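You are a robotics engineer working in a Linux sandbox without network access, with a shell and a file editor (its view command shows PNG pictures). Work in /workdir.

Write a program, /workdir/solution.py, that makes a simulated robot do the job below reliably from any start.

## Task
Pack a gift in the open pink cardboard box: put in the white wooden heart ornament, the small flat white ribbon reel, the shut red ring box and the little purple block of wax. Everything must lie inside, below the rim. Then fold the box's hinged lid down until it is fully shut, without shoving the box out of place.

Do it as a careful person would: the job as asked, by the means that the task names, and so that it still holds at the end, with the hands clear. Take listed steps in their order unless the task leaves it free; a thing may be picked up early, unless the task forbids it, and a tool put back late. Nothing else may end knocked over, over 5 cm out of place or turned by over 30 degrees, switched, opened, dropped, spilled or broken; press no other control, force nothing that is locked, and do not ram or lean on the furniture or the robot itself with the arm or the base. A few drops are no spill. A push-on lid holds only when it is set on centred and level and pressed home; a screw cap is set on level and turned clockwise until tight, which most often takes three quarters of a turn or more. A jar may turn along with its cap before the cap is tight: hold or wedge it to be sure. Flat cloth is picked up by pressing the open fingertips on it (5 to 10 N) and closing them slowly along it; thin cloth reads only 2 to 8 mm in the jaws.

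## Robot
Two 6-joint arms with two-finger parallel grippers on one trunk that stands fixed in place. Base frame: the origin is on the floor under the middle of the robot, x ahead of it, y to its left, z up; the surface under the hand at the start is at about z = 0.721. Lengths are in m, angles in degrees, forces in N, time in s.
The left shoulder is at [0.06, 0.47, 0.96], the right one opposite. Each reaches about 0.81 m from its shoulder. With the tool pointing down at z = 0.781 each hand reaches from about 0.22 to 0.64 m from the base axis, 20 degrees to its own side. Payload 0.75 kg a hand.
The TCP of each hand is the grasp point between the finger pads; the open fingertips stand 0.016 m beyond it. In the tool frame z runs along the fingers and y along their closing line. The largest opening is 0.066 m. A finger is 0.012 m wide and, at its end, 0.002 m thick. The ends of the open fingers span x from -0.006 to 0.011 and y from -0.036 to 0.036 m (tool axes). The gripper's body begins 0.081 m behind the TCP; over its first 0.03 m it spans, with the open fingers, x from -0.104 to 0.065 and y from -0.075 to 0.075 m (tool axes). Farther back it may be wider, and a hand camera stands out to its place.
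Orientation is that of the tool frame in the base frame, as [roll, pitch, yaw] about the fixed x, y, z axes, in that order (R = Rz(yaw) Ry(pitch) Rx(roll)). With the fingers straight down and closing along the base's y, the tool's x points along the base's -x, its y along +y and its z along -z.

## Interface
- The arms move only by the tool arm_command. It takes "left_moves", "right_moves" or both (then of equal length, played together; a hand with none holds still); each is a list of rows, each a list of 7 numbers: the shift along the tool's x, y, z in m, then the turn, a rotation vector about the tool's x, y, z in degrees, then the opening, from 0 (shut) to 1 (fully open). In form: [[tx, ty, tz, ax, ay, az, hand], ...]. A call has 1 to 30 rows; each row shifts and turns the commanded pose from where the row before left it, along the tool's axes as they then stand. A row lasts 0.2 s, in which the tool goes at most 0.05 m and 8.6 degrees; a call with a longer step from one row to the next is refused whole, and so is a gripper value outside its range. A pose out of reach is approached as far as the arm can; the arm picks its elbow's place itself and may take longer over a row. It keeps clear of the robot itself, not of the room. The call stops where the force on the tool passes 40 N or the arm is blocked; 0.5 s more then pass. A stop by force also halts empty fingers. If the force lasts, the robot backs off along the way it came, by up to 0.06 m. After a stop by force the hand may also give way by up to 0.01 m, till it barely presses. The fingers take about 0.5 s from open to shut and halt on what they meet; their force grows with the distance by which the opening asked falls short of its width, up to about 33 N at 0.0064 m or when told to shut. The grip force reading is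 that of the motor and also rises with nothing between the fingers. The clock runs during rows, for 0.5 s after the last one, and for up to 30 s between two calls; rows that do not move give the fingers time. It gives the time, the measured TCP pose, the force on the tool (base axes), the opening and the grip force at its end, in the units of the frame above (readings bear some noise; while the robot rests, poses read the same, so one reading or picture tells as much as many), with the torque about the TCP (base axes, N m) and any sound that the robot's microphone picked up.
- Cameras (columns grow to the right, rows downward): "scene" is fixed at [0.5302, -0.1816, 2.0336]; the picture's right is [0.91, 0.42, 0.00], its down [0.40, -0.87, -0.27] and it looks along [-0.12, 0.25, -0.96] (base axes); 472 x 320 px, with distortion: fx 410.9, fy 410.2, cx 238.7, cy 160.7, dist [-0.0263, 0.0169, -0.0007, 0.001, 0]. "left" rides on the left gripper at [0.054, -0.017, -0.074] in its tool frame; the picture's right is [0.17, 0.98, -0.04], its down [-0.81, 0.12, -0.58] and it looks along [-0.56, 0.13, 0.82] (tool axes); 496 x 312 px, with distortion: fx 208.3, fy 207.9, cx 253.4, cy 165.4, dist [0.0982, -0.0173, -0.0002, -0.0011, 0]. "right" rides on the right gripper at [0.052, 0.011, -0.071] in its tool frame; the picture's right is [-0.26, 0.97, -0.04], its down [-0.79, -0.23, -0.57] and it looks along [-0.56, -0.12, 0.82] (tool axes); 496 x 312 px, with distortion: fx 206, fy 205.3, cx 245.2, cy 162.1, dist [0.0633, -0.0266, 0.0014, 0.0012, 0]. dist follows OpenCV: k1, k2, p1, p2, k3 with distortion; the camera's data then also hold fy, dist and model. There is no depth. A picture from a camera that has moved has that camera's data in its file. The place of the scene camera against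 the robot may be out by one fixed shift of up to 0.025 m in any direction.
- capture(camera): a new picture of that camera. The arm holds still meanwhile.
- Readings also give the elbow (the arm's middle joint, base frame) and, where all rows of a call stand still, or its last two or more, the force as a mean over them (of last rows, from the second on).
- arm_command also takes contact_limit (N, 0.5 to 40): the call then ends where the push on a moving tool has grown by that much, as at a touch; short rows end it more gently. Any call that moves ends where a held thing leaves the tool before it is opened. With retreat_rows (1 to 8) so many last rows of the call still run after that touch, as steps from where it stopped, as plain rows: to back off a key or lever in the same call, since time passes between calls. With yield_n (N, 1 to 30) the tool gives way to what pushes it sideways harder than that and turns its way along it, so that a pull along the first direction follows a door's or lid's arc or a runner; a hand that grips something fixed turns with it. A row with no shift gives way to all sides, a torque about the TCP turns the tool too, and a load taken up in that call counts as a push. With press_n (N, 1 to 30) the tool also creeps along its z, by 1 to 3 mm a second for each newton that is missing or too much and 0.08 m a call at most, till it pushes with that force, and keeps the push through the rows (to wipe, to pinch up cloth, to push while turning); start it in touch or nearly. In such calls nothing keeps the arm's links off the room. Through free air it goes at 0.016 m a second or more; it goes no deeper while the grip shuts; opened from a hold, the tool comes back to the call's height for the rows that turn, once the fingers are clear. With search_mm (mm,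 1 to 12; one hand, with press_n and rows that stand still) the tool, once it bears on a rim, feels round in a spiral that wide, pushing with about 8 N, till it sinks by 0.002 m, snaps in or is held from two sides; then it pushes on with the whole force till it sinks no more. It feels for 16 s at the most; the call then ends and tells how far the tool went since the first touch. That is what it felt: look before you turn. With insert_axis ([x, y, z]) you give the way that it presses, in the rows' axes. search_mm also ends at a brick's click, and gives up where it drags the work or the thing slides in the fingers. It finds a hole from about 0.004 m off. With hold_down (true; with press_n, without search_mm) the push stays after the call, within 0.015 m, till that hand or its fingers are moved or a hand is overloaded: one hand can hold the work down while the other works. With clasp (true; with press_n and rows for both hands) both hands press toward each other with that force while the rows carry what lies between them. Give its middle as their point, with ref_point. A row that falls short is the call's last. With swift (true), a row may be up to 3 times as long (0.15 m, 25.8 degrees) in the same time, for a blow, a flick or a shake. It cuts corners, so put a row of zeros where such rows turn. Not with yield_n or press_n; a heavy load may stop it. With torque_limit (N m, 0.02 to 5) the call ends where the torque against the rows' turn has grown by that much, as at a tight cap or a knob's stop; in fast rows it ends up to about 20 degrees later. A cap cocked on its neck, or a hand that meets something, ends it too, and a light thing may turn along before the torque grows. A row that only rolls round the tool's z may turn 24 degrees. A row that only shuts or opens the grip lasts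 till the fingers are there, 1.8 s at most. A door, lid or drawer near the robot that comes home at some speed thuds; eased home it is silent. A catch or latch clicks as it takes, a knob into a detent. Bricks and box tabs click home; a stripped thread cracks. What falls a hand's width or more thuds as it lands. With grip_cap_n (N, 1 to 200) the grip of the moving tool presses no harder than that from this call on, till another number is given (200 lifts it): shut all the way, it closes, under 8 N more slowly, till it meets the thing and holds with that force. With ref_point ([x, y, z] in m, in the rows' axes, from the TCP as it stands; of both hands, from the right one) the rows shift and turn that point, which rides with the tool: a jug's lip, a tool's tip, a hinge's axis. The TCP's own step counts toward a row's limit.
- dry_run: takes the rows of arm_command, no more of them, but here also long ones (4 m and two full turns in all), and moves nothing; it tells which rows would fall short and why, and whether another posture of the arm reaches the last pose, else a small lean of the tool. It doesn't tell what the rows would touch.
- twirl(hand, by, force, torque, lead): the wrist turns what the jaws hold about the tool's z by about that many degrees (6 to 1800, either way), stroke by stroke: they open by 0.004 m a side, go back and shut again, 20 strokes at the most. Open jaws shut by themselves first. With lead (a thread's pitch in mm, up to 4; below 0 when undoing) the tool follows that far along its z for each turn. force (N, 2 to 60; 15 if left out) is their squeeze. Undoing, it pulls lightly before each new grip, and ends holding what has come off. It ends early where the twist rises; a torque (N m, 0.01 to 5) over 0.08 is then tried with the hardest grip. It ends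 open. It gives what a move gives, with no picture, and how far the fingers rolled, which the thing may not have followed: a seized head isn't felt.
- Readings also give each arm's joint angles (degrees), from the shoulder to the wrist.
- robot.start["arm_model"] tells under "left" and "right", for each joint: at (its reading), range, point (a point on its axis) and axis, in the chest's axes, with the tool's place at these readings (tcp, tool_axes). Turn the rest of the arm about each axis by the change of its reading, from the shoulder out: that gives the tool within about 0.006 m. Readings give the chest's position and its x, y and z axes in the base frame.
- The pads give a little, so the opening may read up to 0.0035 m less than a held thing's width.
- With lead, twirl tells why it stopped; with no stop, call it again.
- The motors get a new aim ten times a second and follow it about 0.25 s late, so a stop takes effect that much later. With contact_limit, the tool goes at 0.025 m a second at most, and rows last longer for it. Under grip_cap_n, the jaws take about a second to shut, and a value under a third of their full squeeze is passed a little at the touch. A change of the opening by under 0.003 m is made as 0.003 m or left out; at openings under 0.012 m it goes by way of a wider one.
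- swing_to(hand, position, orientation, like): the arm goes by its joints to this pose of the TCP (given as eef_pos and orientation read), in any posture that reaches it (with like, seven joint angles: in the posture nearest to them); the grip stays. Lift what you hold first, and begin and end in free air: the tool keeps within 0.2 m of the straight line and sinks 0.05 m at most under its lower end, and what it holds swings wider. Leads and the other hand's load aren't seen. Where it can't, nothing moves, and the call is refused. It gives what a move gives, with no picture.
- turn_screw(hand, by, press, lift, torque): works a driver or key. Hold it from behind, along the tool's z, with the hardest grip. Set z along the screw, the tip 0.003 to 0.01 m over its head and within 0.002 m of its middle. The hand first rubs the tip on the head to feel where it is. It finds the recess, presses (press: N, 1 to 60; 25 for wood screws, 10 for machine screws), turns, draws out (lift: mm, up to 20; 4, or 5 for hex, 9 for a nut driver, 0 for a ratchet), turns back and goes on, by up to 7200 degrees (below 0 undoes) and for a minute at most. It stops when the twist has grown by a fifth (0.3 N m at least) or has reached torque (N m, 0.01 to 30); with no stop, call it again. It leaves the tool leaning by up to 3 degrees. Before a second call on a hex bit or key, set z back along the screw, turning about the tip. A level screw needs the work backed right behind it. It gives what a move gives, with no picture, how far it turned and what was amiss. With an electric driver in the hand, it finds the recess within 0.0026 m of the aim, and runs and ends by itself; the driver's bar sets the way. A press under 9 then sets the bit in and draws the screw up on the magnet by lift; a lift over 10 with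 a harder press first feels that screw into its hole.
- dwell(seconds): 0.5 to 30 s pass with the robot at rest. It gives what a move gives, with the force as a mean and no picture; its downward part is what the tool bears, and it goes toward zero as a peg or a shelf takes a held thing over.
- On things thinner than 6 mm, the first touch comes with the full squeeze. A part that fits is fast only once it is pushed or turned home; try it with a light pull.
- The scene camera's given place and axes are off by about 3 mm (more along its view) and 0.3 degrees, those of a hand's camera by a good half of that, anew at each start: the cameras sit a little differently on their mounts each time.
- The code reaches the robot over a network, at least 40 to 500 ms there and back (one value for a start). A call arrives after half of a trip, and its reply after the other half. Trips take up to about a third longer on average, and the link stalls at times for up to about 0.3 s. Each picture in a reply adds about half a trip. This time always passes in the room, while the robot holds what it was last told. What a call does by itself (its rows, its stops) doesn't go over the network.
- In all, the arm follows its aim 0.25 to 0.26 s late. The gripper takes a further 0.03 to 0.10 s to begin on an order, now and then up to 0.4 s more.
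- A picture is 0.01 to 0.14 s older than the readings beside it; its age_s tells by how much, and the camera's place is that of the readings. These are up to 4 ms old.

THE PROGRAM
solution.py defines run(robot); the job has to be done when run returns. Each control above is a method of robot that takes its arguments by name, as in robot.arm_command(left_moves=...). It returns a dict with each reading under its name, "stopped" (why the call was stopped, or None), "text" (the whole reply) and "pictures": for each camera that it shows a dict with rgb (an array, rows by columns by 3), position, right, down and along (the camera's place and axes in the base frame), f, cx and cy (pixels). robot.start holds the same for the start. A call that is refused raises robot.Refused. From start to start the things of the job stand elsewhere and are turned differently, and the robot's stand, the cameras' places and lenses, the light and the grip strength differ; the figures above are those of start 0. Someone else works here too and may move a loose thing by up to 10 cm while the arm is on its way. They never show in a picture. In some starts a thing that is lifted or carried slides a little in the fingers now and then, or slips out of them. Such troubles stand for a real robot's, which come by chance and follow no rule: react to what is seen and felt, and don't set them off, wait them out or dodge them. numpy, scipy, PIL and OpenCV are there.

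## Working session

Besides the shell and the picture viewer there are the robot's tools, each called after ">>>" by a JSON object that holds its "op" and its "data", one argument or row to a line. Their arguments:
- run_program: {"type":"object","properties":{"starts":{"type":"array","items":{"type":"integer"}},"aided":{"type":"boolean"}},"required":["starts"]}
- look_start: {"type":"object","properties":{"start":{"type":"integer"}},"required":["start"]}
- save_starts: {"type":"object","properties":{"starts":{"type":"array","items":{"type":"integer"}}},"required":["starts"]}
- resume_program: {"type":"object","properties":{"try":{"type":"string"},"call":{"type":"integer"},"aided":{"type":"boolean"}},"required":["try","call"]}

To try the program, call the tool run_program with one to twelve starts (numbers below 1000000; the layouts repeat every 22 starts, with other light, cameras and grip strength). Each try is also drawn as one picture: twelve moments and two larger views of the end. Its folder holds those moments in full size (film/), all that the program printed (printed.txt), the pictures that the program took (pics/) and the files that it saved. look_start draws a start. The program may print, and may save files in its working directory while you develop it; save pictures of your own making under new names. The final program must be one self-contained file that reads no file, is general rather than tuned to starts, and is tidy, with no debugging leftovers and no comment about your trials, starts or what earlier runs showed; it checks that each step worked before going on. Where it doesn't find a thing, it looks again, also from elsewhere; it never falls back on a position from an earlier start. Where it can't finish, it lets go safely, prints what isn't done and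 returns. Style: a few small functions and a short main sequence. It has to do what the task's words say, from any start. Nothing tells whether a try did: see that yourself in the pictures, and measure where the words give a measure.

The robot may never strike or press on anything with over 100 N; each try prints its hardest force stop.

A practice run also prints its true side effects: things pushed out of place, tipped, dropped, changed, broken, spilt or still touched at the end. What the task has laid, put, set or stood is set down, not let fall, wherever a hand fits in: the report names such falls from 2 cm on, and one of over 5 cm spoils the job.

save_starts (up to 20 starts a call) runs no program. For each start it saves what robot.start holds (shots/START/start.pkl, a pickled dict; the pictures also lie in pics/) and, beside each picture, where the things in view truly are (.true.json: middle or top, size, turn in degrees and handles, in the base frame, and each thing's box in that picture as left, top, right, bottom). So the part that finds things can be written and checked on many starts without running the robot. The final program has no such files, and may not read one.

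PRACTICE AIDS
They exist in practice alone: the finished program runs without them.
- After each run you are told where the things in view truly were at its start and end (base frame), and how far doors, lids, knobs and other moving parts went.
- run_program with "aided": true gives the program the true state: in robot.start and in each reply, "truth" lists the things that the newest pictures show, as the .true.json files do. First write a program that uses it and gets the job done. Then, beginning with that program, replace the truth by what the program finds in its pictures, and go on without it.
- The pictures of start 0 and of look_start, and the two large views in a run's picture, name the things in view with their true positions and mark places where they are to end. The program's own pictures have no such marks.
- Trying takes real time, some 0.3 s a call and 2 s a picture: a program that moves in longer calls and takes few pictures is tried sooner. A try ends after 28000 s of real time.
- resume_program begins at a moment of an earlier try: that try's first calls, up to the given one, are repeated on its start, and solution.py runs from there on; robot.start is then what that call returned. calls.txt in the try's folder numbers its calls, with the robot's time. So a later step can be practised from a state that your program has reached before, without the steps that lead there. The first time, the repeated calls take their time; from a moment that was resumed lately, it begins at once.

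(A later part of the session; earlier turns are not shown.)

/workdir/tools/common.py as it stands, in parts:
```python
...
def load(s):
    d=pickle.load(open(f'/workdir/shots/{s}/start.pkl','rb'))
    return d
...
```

```bash
cd /workdir; cat tools/mont.py tools/summ.py tools/study2.py tools/study3.py; python tools/summ.py | head -120
```

```text
import pickle,sys,cv2,numpy as np
cam=sys.argv[1]; out=sys.argv[2]; cols=int(sys.argv[3]); sc=float(sys.argv[4]); ss=[int(a) for a in sys.argv[5:]]
ims=[]
for s in ss:
    d=pickle.load(open(f'shots/{s}/start.pkl','rb'))
    im=d['pictures'][cam]['rgb'][:,:,::-1].copy()
    im=cv2.resize(im,None,fx=sc,fy=sc,interpolation=cv2.INTER_CUBIC)
    cv2.putText(im,str(s),(5,20),0,0.7,(0,255,255),2)
    ims.append(im)
H=max(i.shape[0] for i in ims);W=max(i.shape[1] for i in ims)
rows=(len(ims)+cols-1)//cols
M=np.zeros((rows*H,cols*W,3),np.uint8)
for k,i in enumerate(ims):
    M[k//cols*H:k//cols*H+i.shape[0],k%cols*W:k%cols*W+i.shape[1]]=i
cv2.imwrite(out,M)
import json,pickle,sys
import numpy as np
for s in range(40):
    d=pickle.load(open(f'shots/{s}/start.pkl','rb'))
    th={}
    for c in ['scene','left','right']:
        for t in json.load(open(f'shots/{s}/pics/000_{c}.true.json'))['things']:
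            th.setdefault(t['name'],t)
    print('==',s,'L',d['left_eef_pos'],d['left_orientation'],'R',d['right_eef_pos'],'cam',d['pictures']['scene']['position'],d['pictures']['scene']['rgb'].shape,d['pictures']['scene']['f'])
    for n,t in th.items():
        if 'size' in t: print('   ',n,t['centre'],t['size'],t['yaw'],t['tilt'],t['foot_top_z'])
        elif 'lid' in n: print('   ',n,t['centre'],t['handles'],t['axis'],t['pivot'],t['now'],t['shut_open'])
        else: print('   ',n,t['centre'])
from study import *
exec(open('/workdir/exp/kin.py').read().split('def jgo')[0])
import study;res={}
for s in (3,13,17):
    log=pickle.load(open(f'/workdir/runs/007_start{s}/log.pkl','rb'));th=layout(s)
    for i,(tag,c,r) in enumerate(log):
        if tag=='v' and c in('left','right'):
            rd=log[i-1][2];tp,tR=tool_of(rd,c);p=r['pictures'][c];m=finger_mask(p,tp,tR,rd[c+'_grip_width'])
            o=fit_cam(p,th,tp,m,sp=0.03)
            if o is None: continue
            x,sd,n,inl,P=o;q=ik(c,tp,tR);mv=log[i-2][2]
            res.setdefault((s,c),[]).append((x,study.COV,n,inl,q,tp,tR,mv['q0'],mv['qc']))
            if s==3 or (s==17 and c=='right'): print(s,c[0],'rot',np.degrees(x[:3]).round(1),'tool',np.degrees(tR.T@x[:3]).round(1),'mm',(x[3:]*1e3).round(0),'sd',(sd[3:]*1e3).max().round(1),round(inl,2),q.round(0))
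pickle.dump(res,open('/tmp/res.pkl','wb'))
from study import *
exec(open('/workdir/exp/kin.py').read().split('def jgo')[0])
res=pickle.load(open('/tmp/res.pkl','rb'))
def jac(side,q):
    p,R=fk(side,q);J=np.zeros((6,6))
    for i in range(6):
        p2,R2=fk(side,q+np.eye(6)[i]*1e-3);J[:3,i]=Rot.from_matrix(R2@R.T).as_rotvec()*1e3;J[3:,i]=(p2-p)*1e3
    return J
def torques(side,q):
    def pot(q):
        p,R=fk(side,q);r=np.radians(q);E=SH[side]+L1*(ra(2,r[0])@ra(1,r[1]+OFF))[:,2];W=p-L3*R[:,2]
        return 9.8*(.8*(E[2]*.7)+.73*(E[2]*.45+W[2]*.55)+.75*(W+R[:,2]*.08-R[:,0]*.008)[2])
    return np.array([-(pot(q+np.eye(6)[i]*1e-3)-pot(q))/np.radians(1e-3) for i in range(6)])
def design(side,row,kinds):
    x,cov,n,inl,q,tp,tR,q0,qc=row;J=jac(side,q);tq=torques(side,q);cols=[]
    if 'off' in kinds: cols.append(J)
    if 'sag' in kinds: cols.append((J*tq)[:,1:5])
    if 'sgn' in kinds: cols.append((J*np.tanh(tq/.03))[:,[3,5]])
    if 'dir' in kinds: cols.append(J*np.sign(qc-q0))
    if 'tool' in kinds: cols.append(np.vstack([np.zeros((3,3)),tR])*.01)
    if 'toolrot' in kinds: cols.append(np.vstack([tR[:,:2],np.zeros((3,2))])*np.pi/180)
    if 'base' in kinds: cols.append(np.vstack([np.zeros((3,3)),np.eye(3)])*.01)
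    if 'baserot' in kinds: cols.append(np.array([[*e,*np.cross(e,tp-SH[side])] for e in np.eye(3)[:2]]).T*np.pi/180)
    return np.hstack(cols)
for kinds in [('off',),('off','tool'),('off','base'),('off','base','tool'),('off','base','baserot'),('off','base','sag'),('off','base','dir'),('off','base','sgn'),('off','base','sgn','sag','dir'),('off','base','tool','dir','sgn')]:
    print(kinds)
    for key,rows in res.items():
        A=[design(key[1],r,kinds) for r in rows]
        W=[np.linalg.cholesky(np.linalg.inv(r[1]*2+np.diag([.002**2]*3+[.001**2]*3))).T for r in rows]
        f=lambda z:np.r_[np.concatenate([w@(a@z-r[0]) for a,w,r in zip(A,W,rows)]),z/3]
        z=least_squares(f,np.zeros(A[0].shape[1]),loss='soft_l1').x
        E=np.array([a@z-r[0] for a,r in zip(A,rows)])
        print('  ',key,'chi',np.median(np.abs(f(z)[:-len(z)])).round(2),'rot',np.degrees(np.median(np.linalg.norm(E[:,:3],axis=1))).round(2),'mm',(1e3*np.median(np.linalg.norm(E[:,3:],axis=1))).round(1),z.round(1) if len(kinds) in(2,3) and kinds[-1] in('base','dir','sgn','sag') else '')
== 0 L [0.2757, 0.2233, 1.2038] [179.6, -0.3, -180.0] R [0.3002, -0.4699, 1.1581] cam [ 0.5302 -0.1816  2.0336] (320, 472, 3) 410.9
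    heart ornament [0.322, -0.046, 0.763] [0.094, 0.022, 0.083] -33.0 0 [0.721, 0.804]
    shoe box [0.645, 0.192, 0.769] [0.18, 0.29, 0.095] 164.0 0 [0.721, 0.816]
    ribbon reel [0.294, 0.062, 0.728] [0.056, 0.056, 0.014] 72.0 0 [0.721, 0.735]
    ring box [0.426, 0.257, 0.731] [0.048, 0.048, 0.02] 92.0 0 [0.721, 0.741]
    wax melt [0.308, 0.285, 0.728] [0.024, 0.024, 0.014] -173.0 0 [0.721, 0.735]
    shoe box lid [0.599, 0.032, 0.967] [[0.593, 0.01, 1.104]] [0.96, -0.27, 0.0] [0.605, 0.053, 0.817] 98.0 [0.0, 105.0]
    punch lever [0.34, -0.246, 0.919]
    punch ram [0.339, -0.197, 0.81]
== 1 L [0.2536, 0.1416, 1.2009] [179.4, -0.4, 180.0] R [0.2998, -0.4699, 1.1572] cam [ 0.3419 -0.3663  1.8796] (320, 472, 3) 427.6
    heart ornament [0.675, -0.159, 0.761] [0.094, 0.022, 0.083] -116.0 0 [0.72, 0.802]
    shoe box [0.651, 0.133, 0.767] [0.18, 0.29, 0.095] 152.0 0 [0.72, 0.815]
    ribbon reel [0.609, -0.132, 0.727] [0.056, 0.056, 0.014] 39.0 0 [0.72, 0.734]
    ring box [0.472, -0.031, 0.73] [0.048, 0.048, 0.02] -174.0 0 [0.72, 0.74]
    wax melt [0.433, 0.155, 0.727] [0.024, 0.024, 0.014] -154.0 0 [0.72, 0.734]
    shoe box lid [0.564, -0.031, 0.962] [[0.546, -0.065, 1.094]] [0.88, -0.47, 0.0] [0.583, 0.005, 0.815] 105.0 [0.0, 105.0]
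== 2 L [0.3002, 0.4701, 1.1575] [-180.0, -0.5, -179.8] R [0.3003, -0.4703, 1.1576] cam [0.0612 0.0359 1.9457] (320, 472, 3) 427.6
    heart ornament [0.637, -0.179, 0.767] [0.094, 0.022, 0.083] -173.0 0 [0.725, 0.808]
    shoe box [0.578, 0.15, 0.773] [0.18, 0.29, 0.095] 160.0 0 [0.725, 0.82]
    ribbon reel [0.529, -0.142, 0.732] [0.056, 0.056, 0.014] 165.0 0 [0.725, 0.739]
    ring box [0.461, -0.027, 0.735] [0.048, 0.048, 0.02] -93.0 0 [0.725, 0.745]
    wax melt [0.407, 0.019, 0.732] [0.024, 0.024, 0.014] 145.0 0 [0.725, 0.739]
    shoe box lid [0.516, -0.025, 0.967] [[0.503, -0.061, 1.1]] [0.94, -0.33, 0.0] [0.529, 0.013, 0.821] 105.0 [0.0, 105.0]
== 3 L [0.3005, 0.4704, 1.1893] [179.9, -0.5, 179.9] R [0.2545, -0.1407, 1.1933] cam [0.7043 0.2148 1.9092] (320, 472, 3) 337.9
    heart ornament [0.304, -0.205, 0.754] [0.094, 0.022, 0.083] -34.0 0 [0.712, 0.795]
    shoe box [0.566, 0.026, 0.76] [0.18, 0.29, 0.095] -140.0 0 [0.712, 0.807]
    ribbon reel [0.284, -0.124, 0.719] [0.056, 0.056, 0.014] -13.0 0 [0.712, 0.726]
    ring box [0.306, 0.006, 0.722] [0.048, 0.048, 0.02] 65.0 0 [0.712, 0.732]
    wax melt [0.29, 0.141, 0.719] [0.024, 0.024, 0.014] -40.0 0 [0.712, 0.726]
    shoe box lid [0.685, -0.116, 0.955] [[0.71, -0.146, 1.087]] [0.76, 0.65, 0.0] [0.659, -0.085, 0.808] 105.0 [0.0, 105.0]
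    punch lever [0.326, -0.447, 0.91]
== 4 L [0.2838, 0.3075, 1.198] [179.8, -0.4, -180.0] R [0.3004, -0.4702, 1.1571] cam [0.4275 0.3799 1.9876] (320, 472, 3) 419.2
    heart ornament [0.548, 0.078, 0.757] [0.094, 0.022, 0.083] -125.0 0 [0.716, 0.798]
    shoe box [0.448, 0.37, 0.763] [0.18, 0.29, 0.095] -81.0 0 [0.716, 0.811]
    ribbon reel [0.404, 0.036, 0.723] [0.056, 0.056, 0.014] 15.0 0 [0.716, 0.73]
    ring box [0.338, 0.092, 0.726] [0.048, 0.048, 0.02] -55.0 0 [0.716, 0.736]
    wax melt [0.246, 0.199, 0.723] [0.024, 0.024, 0.014] 41.0 0 [0.716, 0.73]
    shoe box lid [0.631, 0.398, 0.958] [[0.67, 0.404, 1.09]] [-0.15, 0.99, 0.0] [0.592, 0.392, 0.811] 105.0 [0.0, 105.0]
== 5 L [0.3009, 0.4701, 1.1961] [-179.9, -0.4, -180.0] R [0.2515, -0.145, 1.198] cam [0.0968 0.2174 1.8598] (320, 472, 3) 405.2
    heart ornament [0.363, -0.282, 0.759] [0.094, 0.022, 0.083] 25.0 0 [0.717, 0.8]
    shoe box [0.513, 0.028, 0.765] [0.18, 0.29, 0.095] -16.0 0 [0.717, 0.812]
    ribbon reel [0.44, -0.176, 0.724] [0.056, 0.056, 0.014] 29.0 0 [0.717, 0.731]
    ring box [0.306, -0.105, 0.727] [0.048, 0.048, 0.02] -155.0 0 [0.717, 0.737]
    wax melt [0.353, 0.059, 0.724] [0.024, 0.024, 0.014] 158.0 0 [0.717, 0.731]
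    shoe box lid [0.56, 0.195, 0.962] [[0.567, 0.223, 1.097]] [-0.96, 0.27, 0.0] [0.552, 0.168, 0.813] 100.5 [0.0, 105.0]
    punch lever [0.304, -0.492, 0.915]
== 6 L [0.3, 0.4704, 1.1572] [-180.0, -0.6, 179.9] R [0.3004, -0.4706, 1.1578] cam [0.2724 0.198  1.9603] (320, 472, 3) 427.6
    heart ornament [0.696, -0.197, 0.768] [0.094, 0.022, 0.083] -151.0 0 [0.727, 0.81]
    shoe box [0.606, 0.147, 0.774] [0.18, 0.29, 0.095] 164.0 0 [0.727, 0.822]
    ribbon reel [0.41, 0.03, 0.734] [0.056, 0.056, 0.014] 61.0 0 [0.727, 0.741]
    ring box [0.434, -0.058, 0.737] [0.048, 0.048, 0.02] 177.0 0 [0.727, 0.747]
    wax melt [0.592, -0.168, 0.734] [0.024, 0.024, 0.014] 46.0 0 [0.727, 0.741]
    shoe box lid [0.56, -0.013, 0.973] [[0.554, -0.034, 1.109]] [0.96, -0.28, 0.0] [0.566, 0.008, 0.822] 97.7 [0.0, 105.0]
== 7 L [0.3003, 0.4704, 1.1575] [180.0, -0.5, 179.9] R [0.2562, -0.1371, 1.2029] cam [0.6245 0.0773 1.8793] (320, 472, 3) 425.6
    heart ornament [0.469, -0.269, 0.764] [0.094, 0.022, 0.083] -156.0 0 [0.722, 0.805]
    shoe box [0.559, -0.014, 0.77] [0.18, 0.29, 0.095] -33.0 0 [0.722, 0.817]
    ribbon reel [0.35, 0.086, 0.729] [0.056, 0.056, 0.014] 158.0 0 [0.722, 0.736]
    ring box [0.35, -0.028, 0.732] [0.048, 0.048, 0.02] -40.0 0 [0.722, 0.742]
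    wax melt [0.305, -0.119, 0.729] [0.024, 0.024, 0.014] -84.0 0 [0.722, 0.736]
    shoe box lid [0.659, 0.142, 0.965] [[0.68, 0.175, 1.097]] [-0.84, 0.54, 0.0] [0.637, 0.108, 0.818] 105.0 [0.0, 105.0]
    punch lever [0.305, -0.464, 0.92]
== 8 L [0.3001, 0.47, 1.1575] [179.9, -0.4, -179.9] R [0.2998, -0.4706, 1.1579] cam [-0.0691  0.1605  2.2126] (320, 472, 3) 436.2
    heart ornament [0.432, -0.192, 0.766] [0.094, 0.022, 0.083] -16.0 0 [0.725, 0.808]
    shoe box [0.536, -0.042, 0.773] [0.18, 0.29, 0.095] 60.0 0 [0.725, 0.82]
    ribbon reel [0.356, -0.101, 0.732] [0.056, 0.056, 0.014] 167.0 0 [0.725, 0.739]
    ring box [0.427, 0.174, 0.735] [0.048, 0.048, 0.02] -22.0 0 [0.725, 0.745]
    wax melt [0.313, 0.181, 0.732] [0.024, 0.024, 0.014] 85.0 0 [0.725, 0.739]
    shoe box lid [0.388, 0.042, 0.971] [[0.367, 0.054, 1.107]] [-0.49, -0.87, 0.0] [0.41, 0.03, 0.821] 99.0 [0.0, 105.0]
    punch lever [0.318, -0.399, 0.923]
    punch ram [0.318, -0.351, 0.813]
    leather punch press [0.318, -0.388, 0.786] [0.09, 0.235, 0.121] 0.0 0 [0.725, 0.846]
    label printer lid [0.444, -0.291, 0.795] [[0.443, -0.334, 0.793]] [-1.0, 0.01, 0.0] [0.444, -0.249, 0.788] -0.0 [0.0, 105.0]
    leather tab [0.407, -0.461, 0.727] [0.05, 0.11, 0.003] 0.0 0 [0.725, 0.728]
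== 9 L [0.3033, 0.2889, 1.2021] [179.6, -0.5, -180.0] R [0.3003, -0.4708, 1.1583] cam [ 0.0106 -0.1319  1.9951] (320, 472, 3) 304.4
    heart ornament [0.466, -0.068, 0.762] [0.094, 0.022, 0.083] -173.0 0 [0.72, 0.803]
    shoe box [0.643, 0.187, 0.768] [0.18, 0.29, 0.095] -31.0 0 [0.72, 0.815]
    ribbon reel [0.304, 0.055, 0.727] [0.056, 0.056, 0.014] 147.0 0 [0.72, 0.734]
    wax melt [0.312, 0.265, 0.727] [0.024, 0.024, 0.014] -37.0 0 [0.72, 0.734]
    shoe box lid [0.732, 0.338, 0.965] [[0.748, 0.364, 1.1]] [-0.86, 0.51, 0.0] [0.717, 0.312, 0.816] 101.4 [0.0, 105.0]
    punch lever [0.326, -0.272, 0.918]
== 10 L [0.3, 0.4694, 1.1577] [179.9, -0.4, -179.9] R [0.2638, -0.2377, 1.2056] cam [ 0.752  -0.1252  2.2318] (320, 472, 3) 419.2
    heart ornament [0.296, -0.324, 0.765] [0.094, 0.022, 0.083] 180.0 0 [0.724, 0.807]
    shoe box [0.592, -0.135, 0.772] [0.18, 0.29, 0.095] 25.0 0 [0.724, 0.819]
    ribbon reel [0.293, -0.162, 0.731] [0.056, 0.056, 0.014] 118.0 0 [0.724, 0.738]
    ring box [0.262, -0.024, 0.734] [0.048, 0.048, 0.02] 141.0 0 [0.724, 0.744]
    wax melt [0.319, 0.124, 0.731] [0.024, 0.024, 0.014] 134.0 0 [0.724, 0.738]
    shoe box lid [0.52, 0.022, 0.969] [[0.509, 0.046, 1.105]] [-0.91, -0.41, 0.0] [0.531, -0.003, 0.82] 99.9 [0.0, 105.0]
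    punch lever [0.268, -0.512, 0.922]
== 11 L [0.3002, 0.4695, 1.1578] [180.0, -0.5, -179.9] R [0.3001, -0.4705, 1.1576] cam [0.1152 0.1562 1.9084] (320, 472, 3) 415.1
    heart ornament [0.639, -0.206, 0.768] [0.094, 0.022, 0.083] -41.0 0 [0.727, 0.81]
    shoe box [0.624, 0.09, 0.774] [0.18, 0.29, 0.095] 160.0 0 [0.727, 0.822]
    ribbon reel [0.413, 0.056, 0.734] [0.056, 0.056, 0.014] 47.0 0 [0.727, 0.741]
    ring box [0.448, -0.078, 0.737] [0.048, 0.048, 0.02] 116.0 0 [0.727, 0.747]
    wax melt [0.577, -0.227, 0.734] [0.024, 0.024, 0.014] -178.0 0 [0.727, 0.741]
    shoe box lid [0.561, -0.077, 0.971] [[0.55, -0.108, 1.105]] [0.94, -0.35, 0.0] [0.573, -0.046, 0.822] 102.4 [0.0, 105.0]
== 12 L [0.3036, 0.1836, 1.2032] [179.5, -0.4, 180.0] R [0.3003, -0.47, 1.1578] cam [ 0.639  -0.0439  1.9594] (320, 472, 3) 355.8
    heart ornament [0.353, -0.048, 0.763] [0.094, 0.022, 0.083] 62.0 0 [0.722, 0.805]
    shoe box [0.597, 0.075, 0.769] [0.18, 0.29, 0.095] 156.0 0 [0.722, 0.817]
    ribbon reel [0.363, 0.095, 0.729] [0.056, 0.056, 0.014] -2.0 0 [0.722, 0.736]
    ring box [0.339, 0.185, 0.732] [0.048, 0.048, 0.02] 44.0 0 [0.722, 0.742]
    wax melt [0.367, 0.263, 0.729] [0.024, 0.024, 0.014] -85.0 0 [0.722, 0.736]
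    shoe box lid [0.523, -0.095, 0.964] [[0.508, -0.13, 1.097]] [0.92, -0.4, 0.0] [0.539, -0.058, 0.817] 105.0 [0.0, 105.0]
    punch lever [0.335, -0.273, 0.919]
    punch ram [0.34, -0.225, 0.81]
== 13 L [0.2997, 0.4706, 1.1575] [-180.0, -0.5, 179.9] R [0.2534, -0.142, 1.2054] cam [0.5678 0.2285 1.9122] (320, 472, 3) 372.0
    heart ornament [0.269, -0.24, 0.766] [0.094, 0.022, 0.083] 57.0 0 [0.725, 0.808]
    shoe box [0.59, -0.104, 0.773] [0.18, 0.29, 0.095] 42.0 0 [0.725, 0.82]
    ribbon reel [0.359, 0.031, 0.732] [0.056, 0.056, 0.014] 157.0 0 [0.725, 0.739]
    ring box [0.322, -0.141, 0.735] [0.048, 0.048, 0.02] -134.0 0 [0.725, 0.745]
    wax melt [0.307, -0.042, 0.732] [0.024, 0.024, 0.014] -103.0 0 [0.725, 0.739]
    shoe box lid [0.465, 0.033, 0.967] [[0.439, 0.061, 1.1]] [-0.74, -0.67, 0.0] [0.492, 0.003, 0.821] 105.0 [0.0, 105.0]
    punch lever [0.305, -0.475, 0.923]
== 14 L [0.3045, 0.1821, 1.2031] [179.5, -0.4, 180.0] R [0.3004, -0.4701, 1.1572] cam [ 0.4493 -0.0981  1.9671] (320, 472, 3) 423.4
    heart ornament [0.403, -0.208, 0.763] [0.094, 0.022, 0.083] -142.0 0 [0.722, 0.805]
    shoe box [0.445, 0.147, 0.77] [0.18, 0.29, 0.095] -163.0 0 [0.722, 0.817]
    ribbon reel [0.335, -0.058, 0.729] [0.056, 0.056, 0.014] -149.0 0 [0.722, 0.736]
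    ring box [0.29, 0.052, 0.732] [0.048, 0.048, 0.02] 159.0 0 [0.722, 0.742]
    wax melt [0.267, 0.142, 0.729] [0.024, 0.024, 0.014] 56.0 0 [0.722, 0.736]
    shoe box lid [0.498, -0.031, 0.964] [[0.51, -0.068, 1.097]] [0.96, 0.29, 0.0] [0.487, 0.008, 0.818] 105.0 [0.0, 105.0]
    punch lever [0.359, -0.391, 0.92]Traceback (most recent call last):
  File "/workdir/tools/summ.py", line 9, in <module>
    print('==',s,'L',d['left_eef_pos'],d['left_orientation'],'R',d['right_eef_pos'],'cam',d['pictures']['scene']['position'],d['pictures']['scene']['rgb'].shape,d['pictures']['scene']['f'])
    ~~~~~^^^^^^^^^^^^^^^^^^^^^^^^^^^^^^^^^^^^^^^^^^^^^^^^^^^^^^^^^^^^^^^^^^^^^^^^^^^^^^^^^^^^^^^^^^^^^^^^^^^^^^^^^^^^^^^^^^^^^^^^^^^^^^^^^^^^^^^^^^^^^^^^^^^^^^^^^^^^^^^^^^^^^^^^^^^^^^^^^^^^
BrokenPipeError: [Errno 32] Broken pipe
```

View /workdir/start0/pics/000_scene.png

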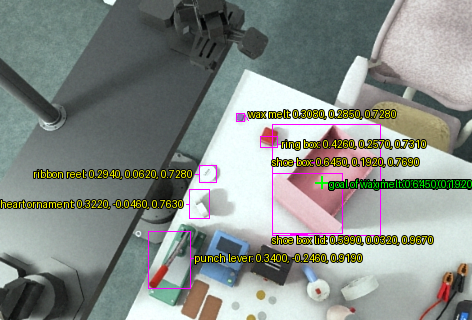

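```bash
cd /workdir; python tools/mont.py scene view/a.png 4 1.0 1 2 3 4 5 6 7 8 9 10 11 12; python tools/mont.py scene view/b.png 4 1.0 13 14 15 16 17 18 19 20 21 23 24 28; python tools/summ.py 2>/dev/null | sed -n 121,185p
```

```text
    punch ram [0.355, -0.342, 0.81]
    leather punch press [0.358, -0.38, 0.783] [0.09, 0.235, 0.121] 5.0 0 [0.722, 0.843]
    label printer lid [0.475, -0.272, 0.792] [[0.478, -0.314, 0.79]] [-1.0, -0.09, 0.0] [0.471, -0.229, 0.785] -0.0 [0.0, 105.0]
== 15 L [0.2999, 0.4696, 1.1886] [180.0, -0.5, 180.0] R [0.3044, -0.1828, 1.1931] cam [0.4529 0.372  1.8516] (320, 472, 3) 423.4
    heart ornament [0.424, -0.272, 0.753] [0.094, 0.022, 0.083] -171.0 0 [0.712, 0.795]
    shoe box [0.61, -0.064, 0.76] [0.18, 0.29, 0.095] 18.0 0 [0.712, 0.807]
    ribbon reel [0.373, -0.183, 0.719] [0.056, 0.056, 0.014] -101.0 0 [0.712, 0.726]
    ring box [0.364, -0.09, 0.722] [0.048, 0.048, 0.02] 63.0 0 [0.712, 0.732]
    wax melt [0.357, 0.058, 0.719] [0.024, 0.024, 0.014] -178.0 0 [0.712, 0.726]
    shoe box lid [0.554, 0.105, 0.956] [[0.544, 0.135, 1.09]] [-0.95, -0.31, 0.0] [0.564, 0.073, 0.808] 102.2 [0.0, 105.0]
    punch lever [0.349, -0.501, 0.91]
== 16 L [0.3006, 0.4696, 1.1954] [179.9, -0.5, 180.0] R [0.2529, -0.1422, 1.1981] cam [0.6437 0.055  1.9044] (320, 472, 3) 336.7
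    heart ornament [0.639, -0.25, 0.758] [0.094, 0.022, 0.083] -106.0 0 [0.717, 0.8]
    shoe box [0.531, 0.068, 0.765] [0.18, 0.29, 0.095] -44.0 0 [0.717, 0.812]
    ribbon reel [0.617, -0.102, 0.724] [0.056, 0.056, 0.014] -141.0 0 [0.717, 0.731]
    ring box [0.441, -0.133, 0.727] [0.048, 0.048, 0.02] -73.0 0 [0.717, 0.737]
    wax melt [0.372, -0.044, 0.724] [0.024, 0.024, 0.014] -70.0 0 [0.717, 0.731]
    shoe box lid [0.66, 0.201, 0.959] [[0.687, 0.229, 1.092]] [-0.72, 0.7, 0.0] [0.632, 0.172, 0.813] 105.0 [0.0, 105.0]
== 17 L [0.2998, 0.4696, 1.158] [179.9, -0.4, -179.9] R [0.2491, -0.1496, 1.2035] cam [0.1152 0.1936 1.8849] (320, 472, 3) 419.2
    heart ornament [0.28, -0.248, 0.764] [0.094, 0.022, 0.083] -68.0 0 [0.722, 0.805]
    shoe box [0.535, -0.014, 0.77] [0.18, 0.29, 0.095] -25.0 0 [0.722, 0.817]
    ribbon reel [0.303, -0.124, 0.729] [0.056, 0.056, 0.014] 83.0 0 [0.722, 0.736]
    ring box [0.356, -0.043, 0.732] [0.048, 0.048, 0.02] 41.0 0 [0.722, 0.742]
    wax melt [0.317, 0.147, 0.729] [0.024, 0.024, 0.014] 97.0 0 [0.722, 0.736]
    shoe box lid [0.613, 0.154, 0.964] [[0.629, 0.19, 1.097]] [-0.91, 0.42, 0.0] [0.596, 0.118, 0.818] 105.0 [0.0, 105.0]
== 18 L [0.2494, 0.1492, 1.1959] [179.3, -0.3, 180.0] R [0.2998, -0.47, 1.1575] cam [ 0.5794 -0.1189  1.9423] (320, 472, 3) 419.2
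    heart ornament [0.377, -0.095, 0.756] [0.094, 0.022, 0.083] -40.0 0 [0.715, 0.797]
    shoe box [0.615, 0.099, 0.762] [0.18, 0.29, 0.095] 180.0 0 [0.715, 0.81]
    ribbon reel [0.333, 0.159, 0.722] [0.056, 0.056, 0.014] 64.0 0 [0.715, 0.729]
    ring box [0.344, 0.25, 0.725] [0.048, 0.048, 0.02] 145.0 0 [0.715, 0.735]
    wax melt [0.466, 0.254, 0.722] [0.024, 0.024, 0.014] 136.0 0 [0.715, 0.729]
    shoe box lid [0.615, -0.078, 0.959] [[0.615, -0.109, 1.093]] [1.0, 0.0, 0.0] [0.615, -0.046, 0.81] 101.9 [0.0, 105.0]
    punch lever [0.362, -0.325, 0.912]
    punch ram [0.361, -0.277, 0.803]
== 19 L [0.3002, 0.4698, 1.1568] [180.0, -0.6, -179.9] R [0.3005, -0.4696, 1.1575] cam [ 0.5896 -0.2998  1.8799] (320, 472, 3) 362.7
    heart ornament [0.313, -0.206, 0.766] [0.094, 0.022, 0.083] 82.0 0 [0.724, 0.807]
    shoe box [0.583, -0.049, 0.772] [0.18, 0.29, 0.095] 4.0 0 [0.724, 0.819]
    ribbon reel [0.328, -0.037, 0.731] [0.056, 0.056, 0.014] -72.0 0 [0.724, 0.738]
    ring box [0.313, 0.078, 0.734] [0.048, 0.048, 0.02] -17.0 0 [0.724, 0.744]
    wax melt [0.366, -0.097, 0.731] [0.024, 0.024, 0.014] 90.0 0 [0.724, 0.738]
    shoe box lid [0.569, 0.125, 0.969] [[0.567, 0.153, 1.104]] [-1.0, -0.08, 0.0] [0.571, 0.096, 0.82] 100.6 [0.0, 105.0]
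    punch lever [0.317, -0.438, 0.922]
    punch ram [0.319, -0.39, 0.812]
    label printer lid [0.447, -0.358, 0.794] [[0.446, -0.4, 0.792]] [-1.0, 0.02, 0.0] [0.448, -0.315, 0.787] -0.0 [0.0, 105.0]
    leather punch press [0.317, -0.427, 0.785] [0.09, 0.235, 0.121] -3.0 0 [0.724, 0.845]
    label printer [0.447, -0.384, 0.755] [0.11, 0.138, 0.062] -1.0 0 [0.724, 0.786]
== 20 L [0.3006, 0.4702, 1.1949] [-180.0, -0.3, 180.0] R [0.2988, -0.1913, 1.1973] cam [0.6191 0.0764 1.92  ] (320, 472, 3) 409.6
    heart ornament [0.328, -0.323, 0.758] [0.094, 0.022, 0.083] 64.0 0 [0.716, 0.799]
    shoe box [0.572, 0.026, 0.764] [0.18, 0.29, 0.095] -19.0 0 [0.716, 0.811]
    ribbon reel [0.344, -0.2, 0.723] [0.056, 0.056, 0.014] 17.0 0 [0.716, 0.73]
    ring box [0.336, 0.091, 0.726] [0.048, 0.048, 0.02] -21.0 0 [0.716, 0.736]
    wax melt [0.321, -0.052, 0.723] [0.024, 0.024, 0.014] 52.0 0 [0.716, 0.73]
    shoe box lid [0.626, 0.183, 0.963] [[0.633, 0.203, 1.099]] [-0.95, 0.32, 0.0] [0.619, 0.163, 0.812] 97.5 [0.0, 105.0]
    punch lever [0.399, -0.516, 0.914]
== 21 L [0.2996, 0.4704, 1.1574] [-180.0, -0.5, 179.9] R [0.302, -0.1872, 1.2005] cam [0.5272 0.232  1.8636] (320, 472, 3) 385.5
    heart ornament [0.388, -0.209, 0.76] [0.094, 0.022, 0.083] 98.0 0 [0.719, 0.801]
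    shoe box [0.517, -0.033, 0.766] [0.18, 0.29, 0.095] 16.0 0 [0.719, 0.814]
    ribbon reel [0.331, 0.071, 0.726] [0.056, 0.056, 0.014] -47.0 0 [0.719, 0.733]
    ring box [0.291, -0.131, 0.729] [0.048, 0.048, 0.02] 86.0 0 [0.719, 0.739]
    wax melt [0.301, -0.036, 0.726] [0.024, 0.024, 0.014] 67.0 0 [0.719, 0.733]
    shoe box lid [0.466, 0.145, 0.961] [[0.455, 0.183, 1.093]] [-0.96, -0.28, 0.0] [0.477, 0.107, 0.814] 105.0 [0.0, 105.0]
    punch lever [0.3, -0.437, 0.916]
    punch ram [0.302, -0.388, 0.807]
== 22 L [0.2784, 0.2203, 1.2039] [179.6, -0.3, -180.0] R [0.3001, -0.4699, 1.1581] cam [ 0.5701 -0.3485  1.9936] (320, 472, 3) 415.1
    heart ornament [0.322, -0.046, 0.763] [0.094, 0.022, 0.083] -33.0 0 [0.721, 0.804]
```

View /workdir/view/a.png

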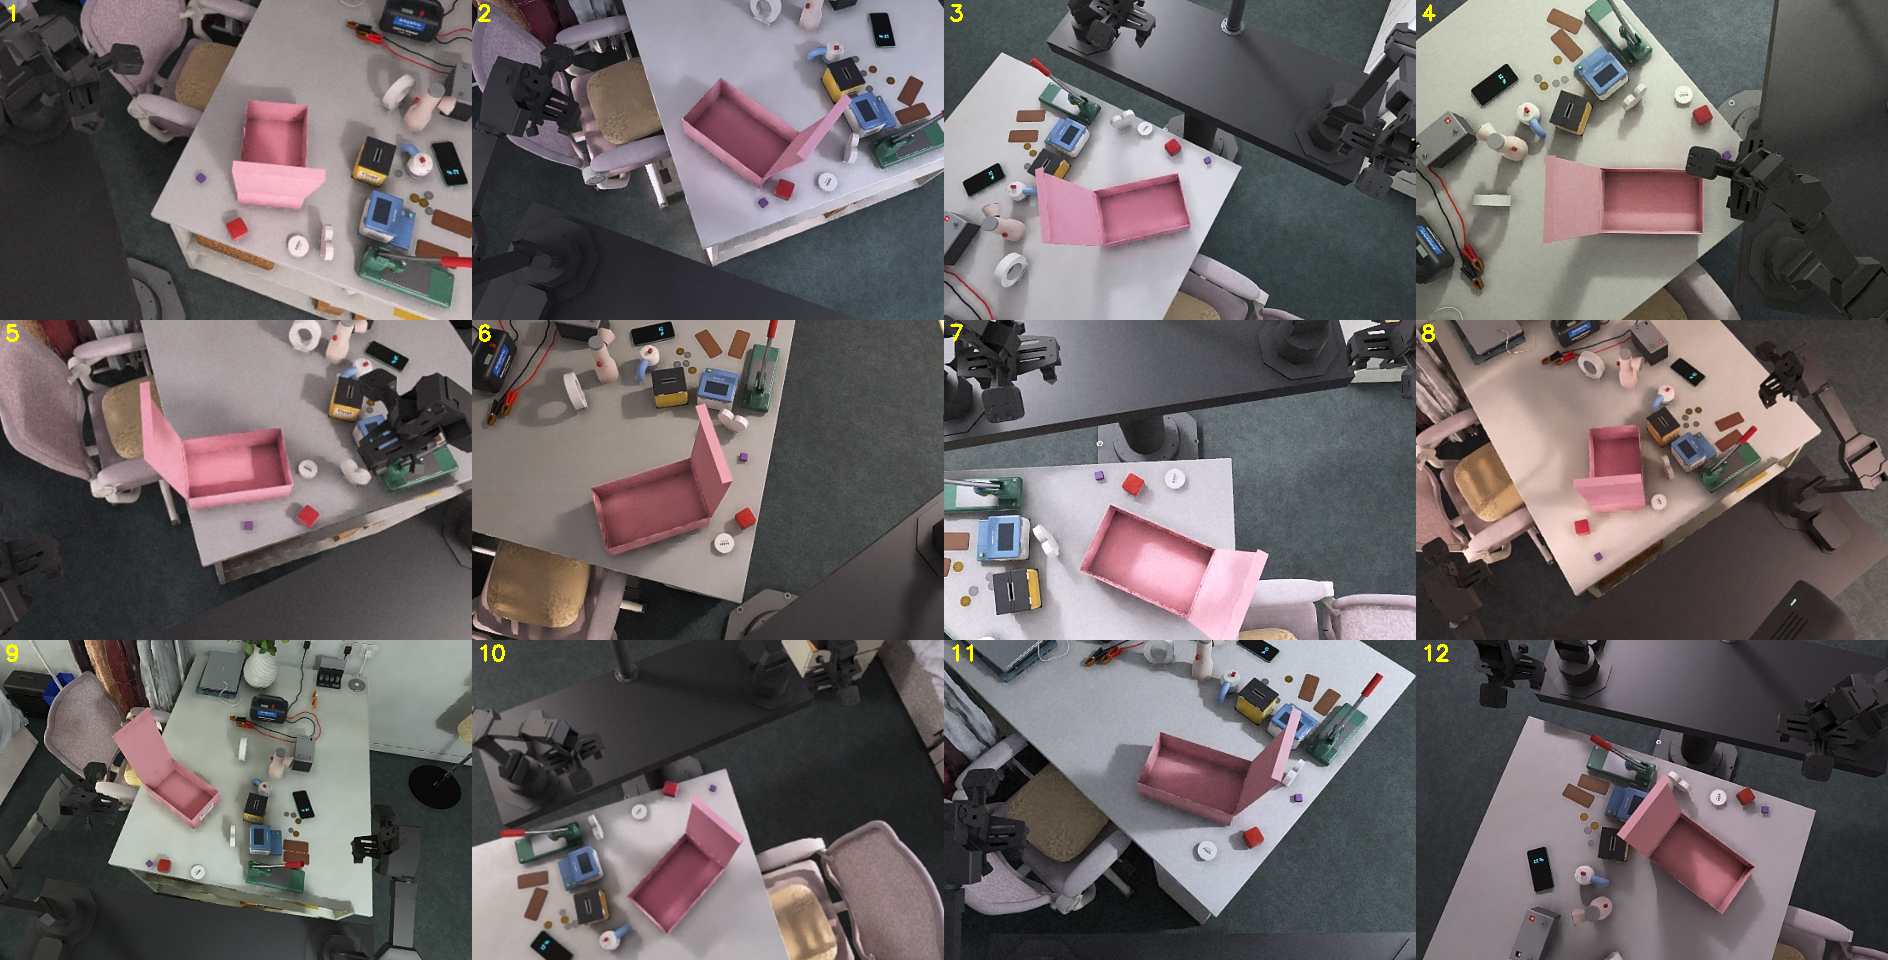

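View /workdir/view/b.png

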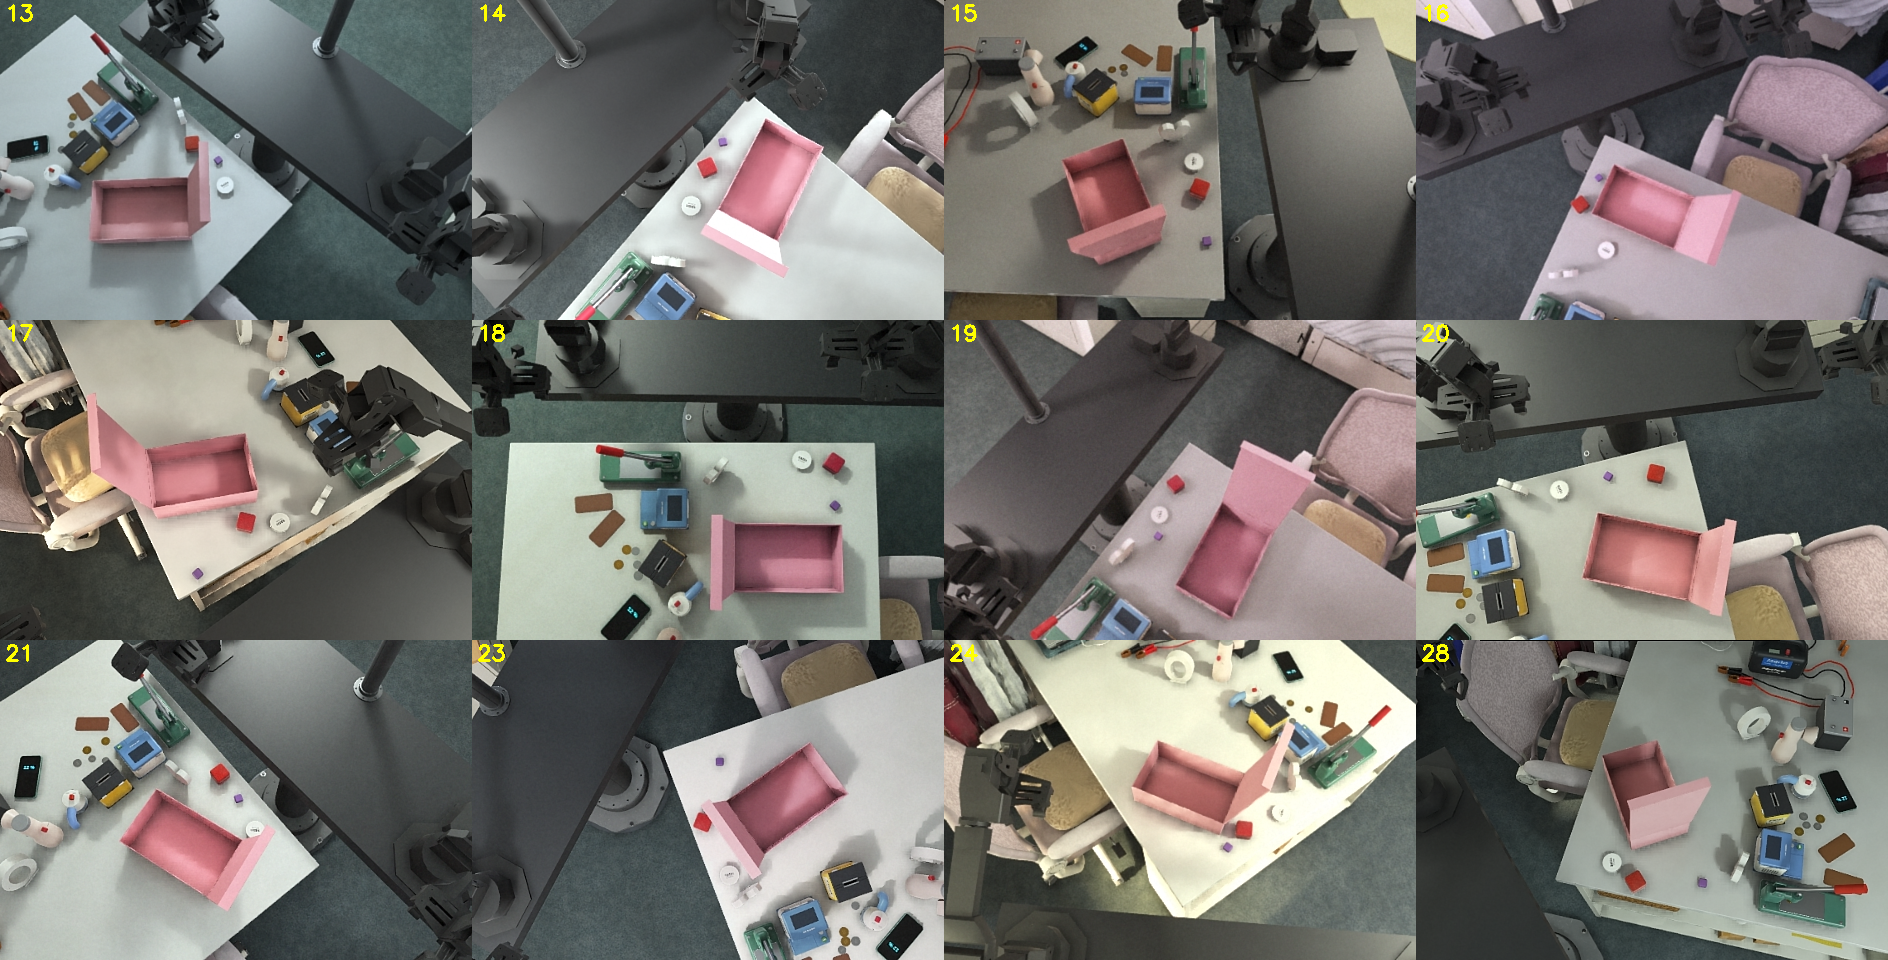

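```bash
cd /workdir; cat > /tmp/v.py <<'E'
import pickle,cv2,numpy as np
log=pickle.load(open('runs/004_start0/log.pkl','rb'))
ims=[]
for tag,c,r in log:
    if c=='left' and tag in('v1','v3','ring2','ring3','wax','reel','reel2','reel3','heart','heart2','heart3','v5'):
        im=r['pictures'][c]['rgb'][:,:,::-1].copy();cv2.putText(im,tag,(5,20),0,.7,(0,255,255),2);ims.append(im)
cv2.imwrite('view/a.png',np.vstack([np.hstack(ims[i:i+4]) for i in range(0,12,4)]))
E
python /tmp/v.py
```

```text
(no output)
```

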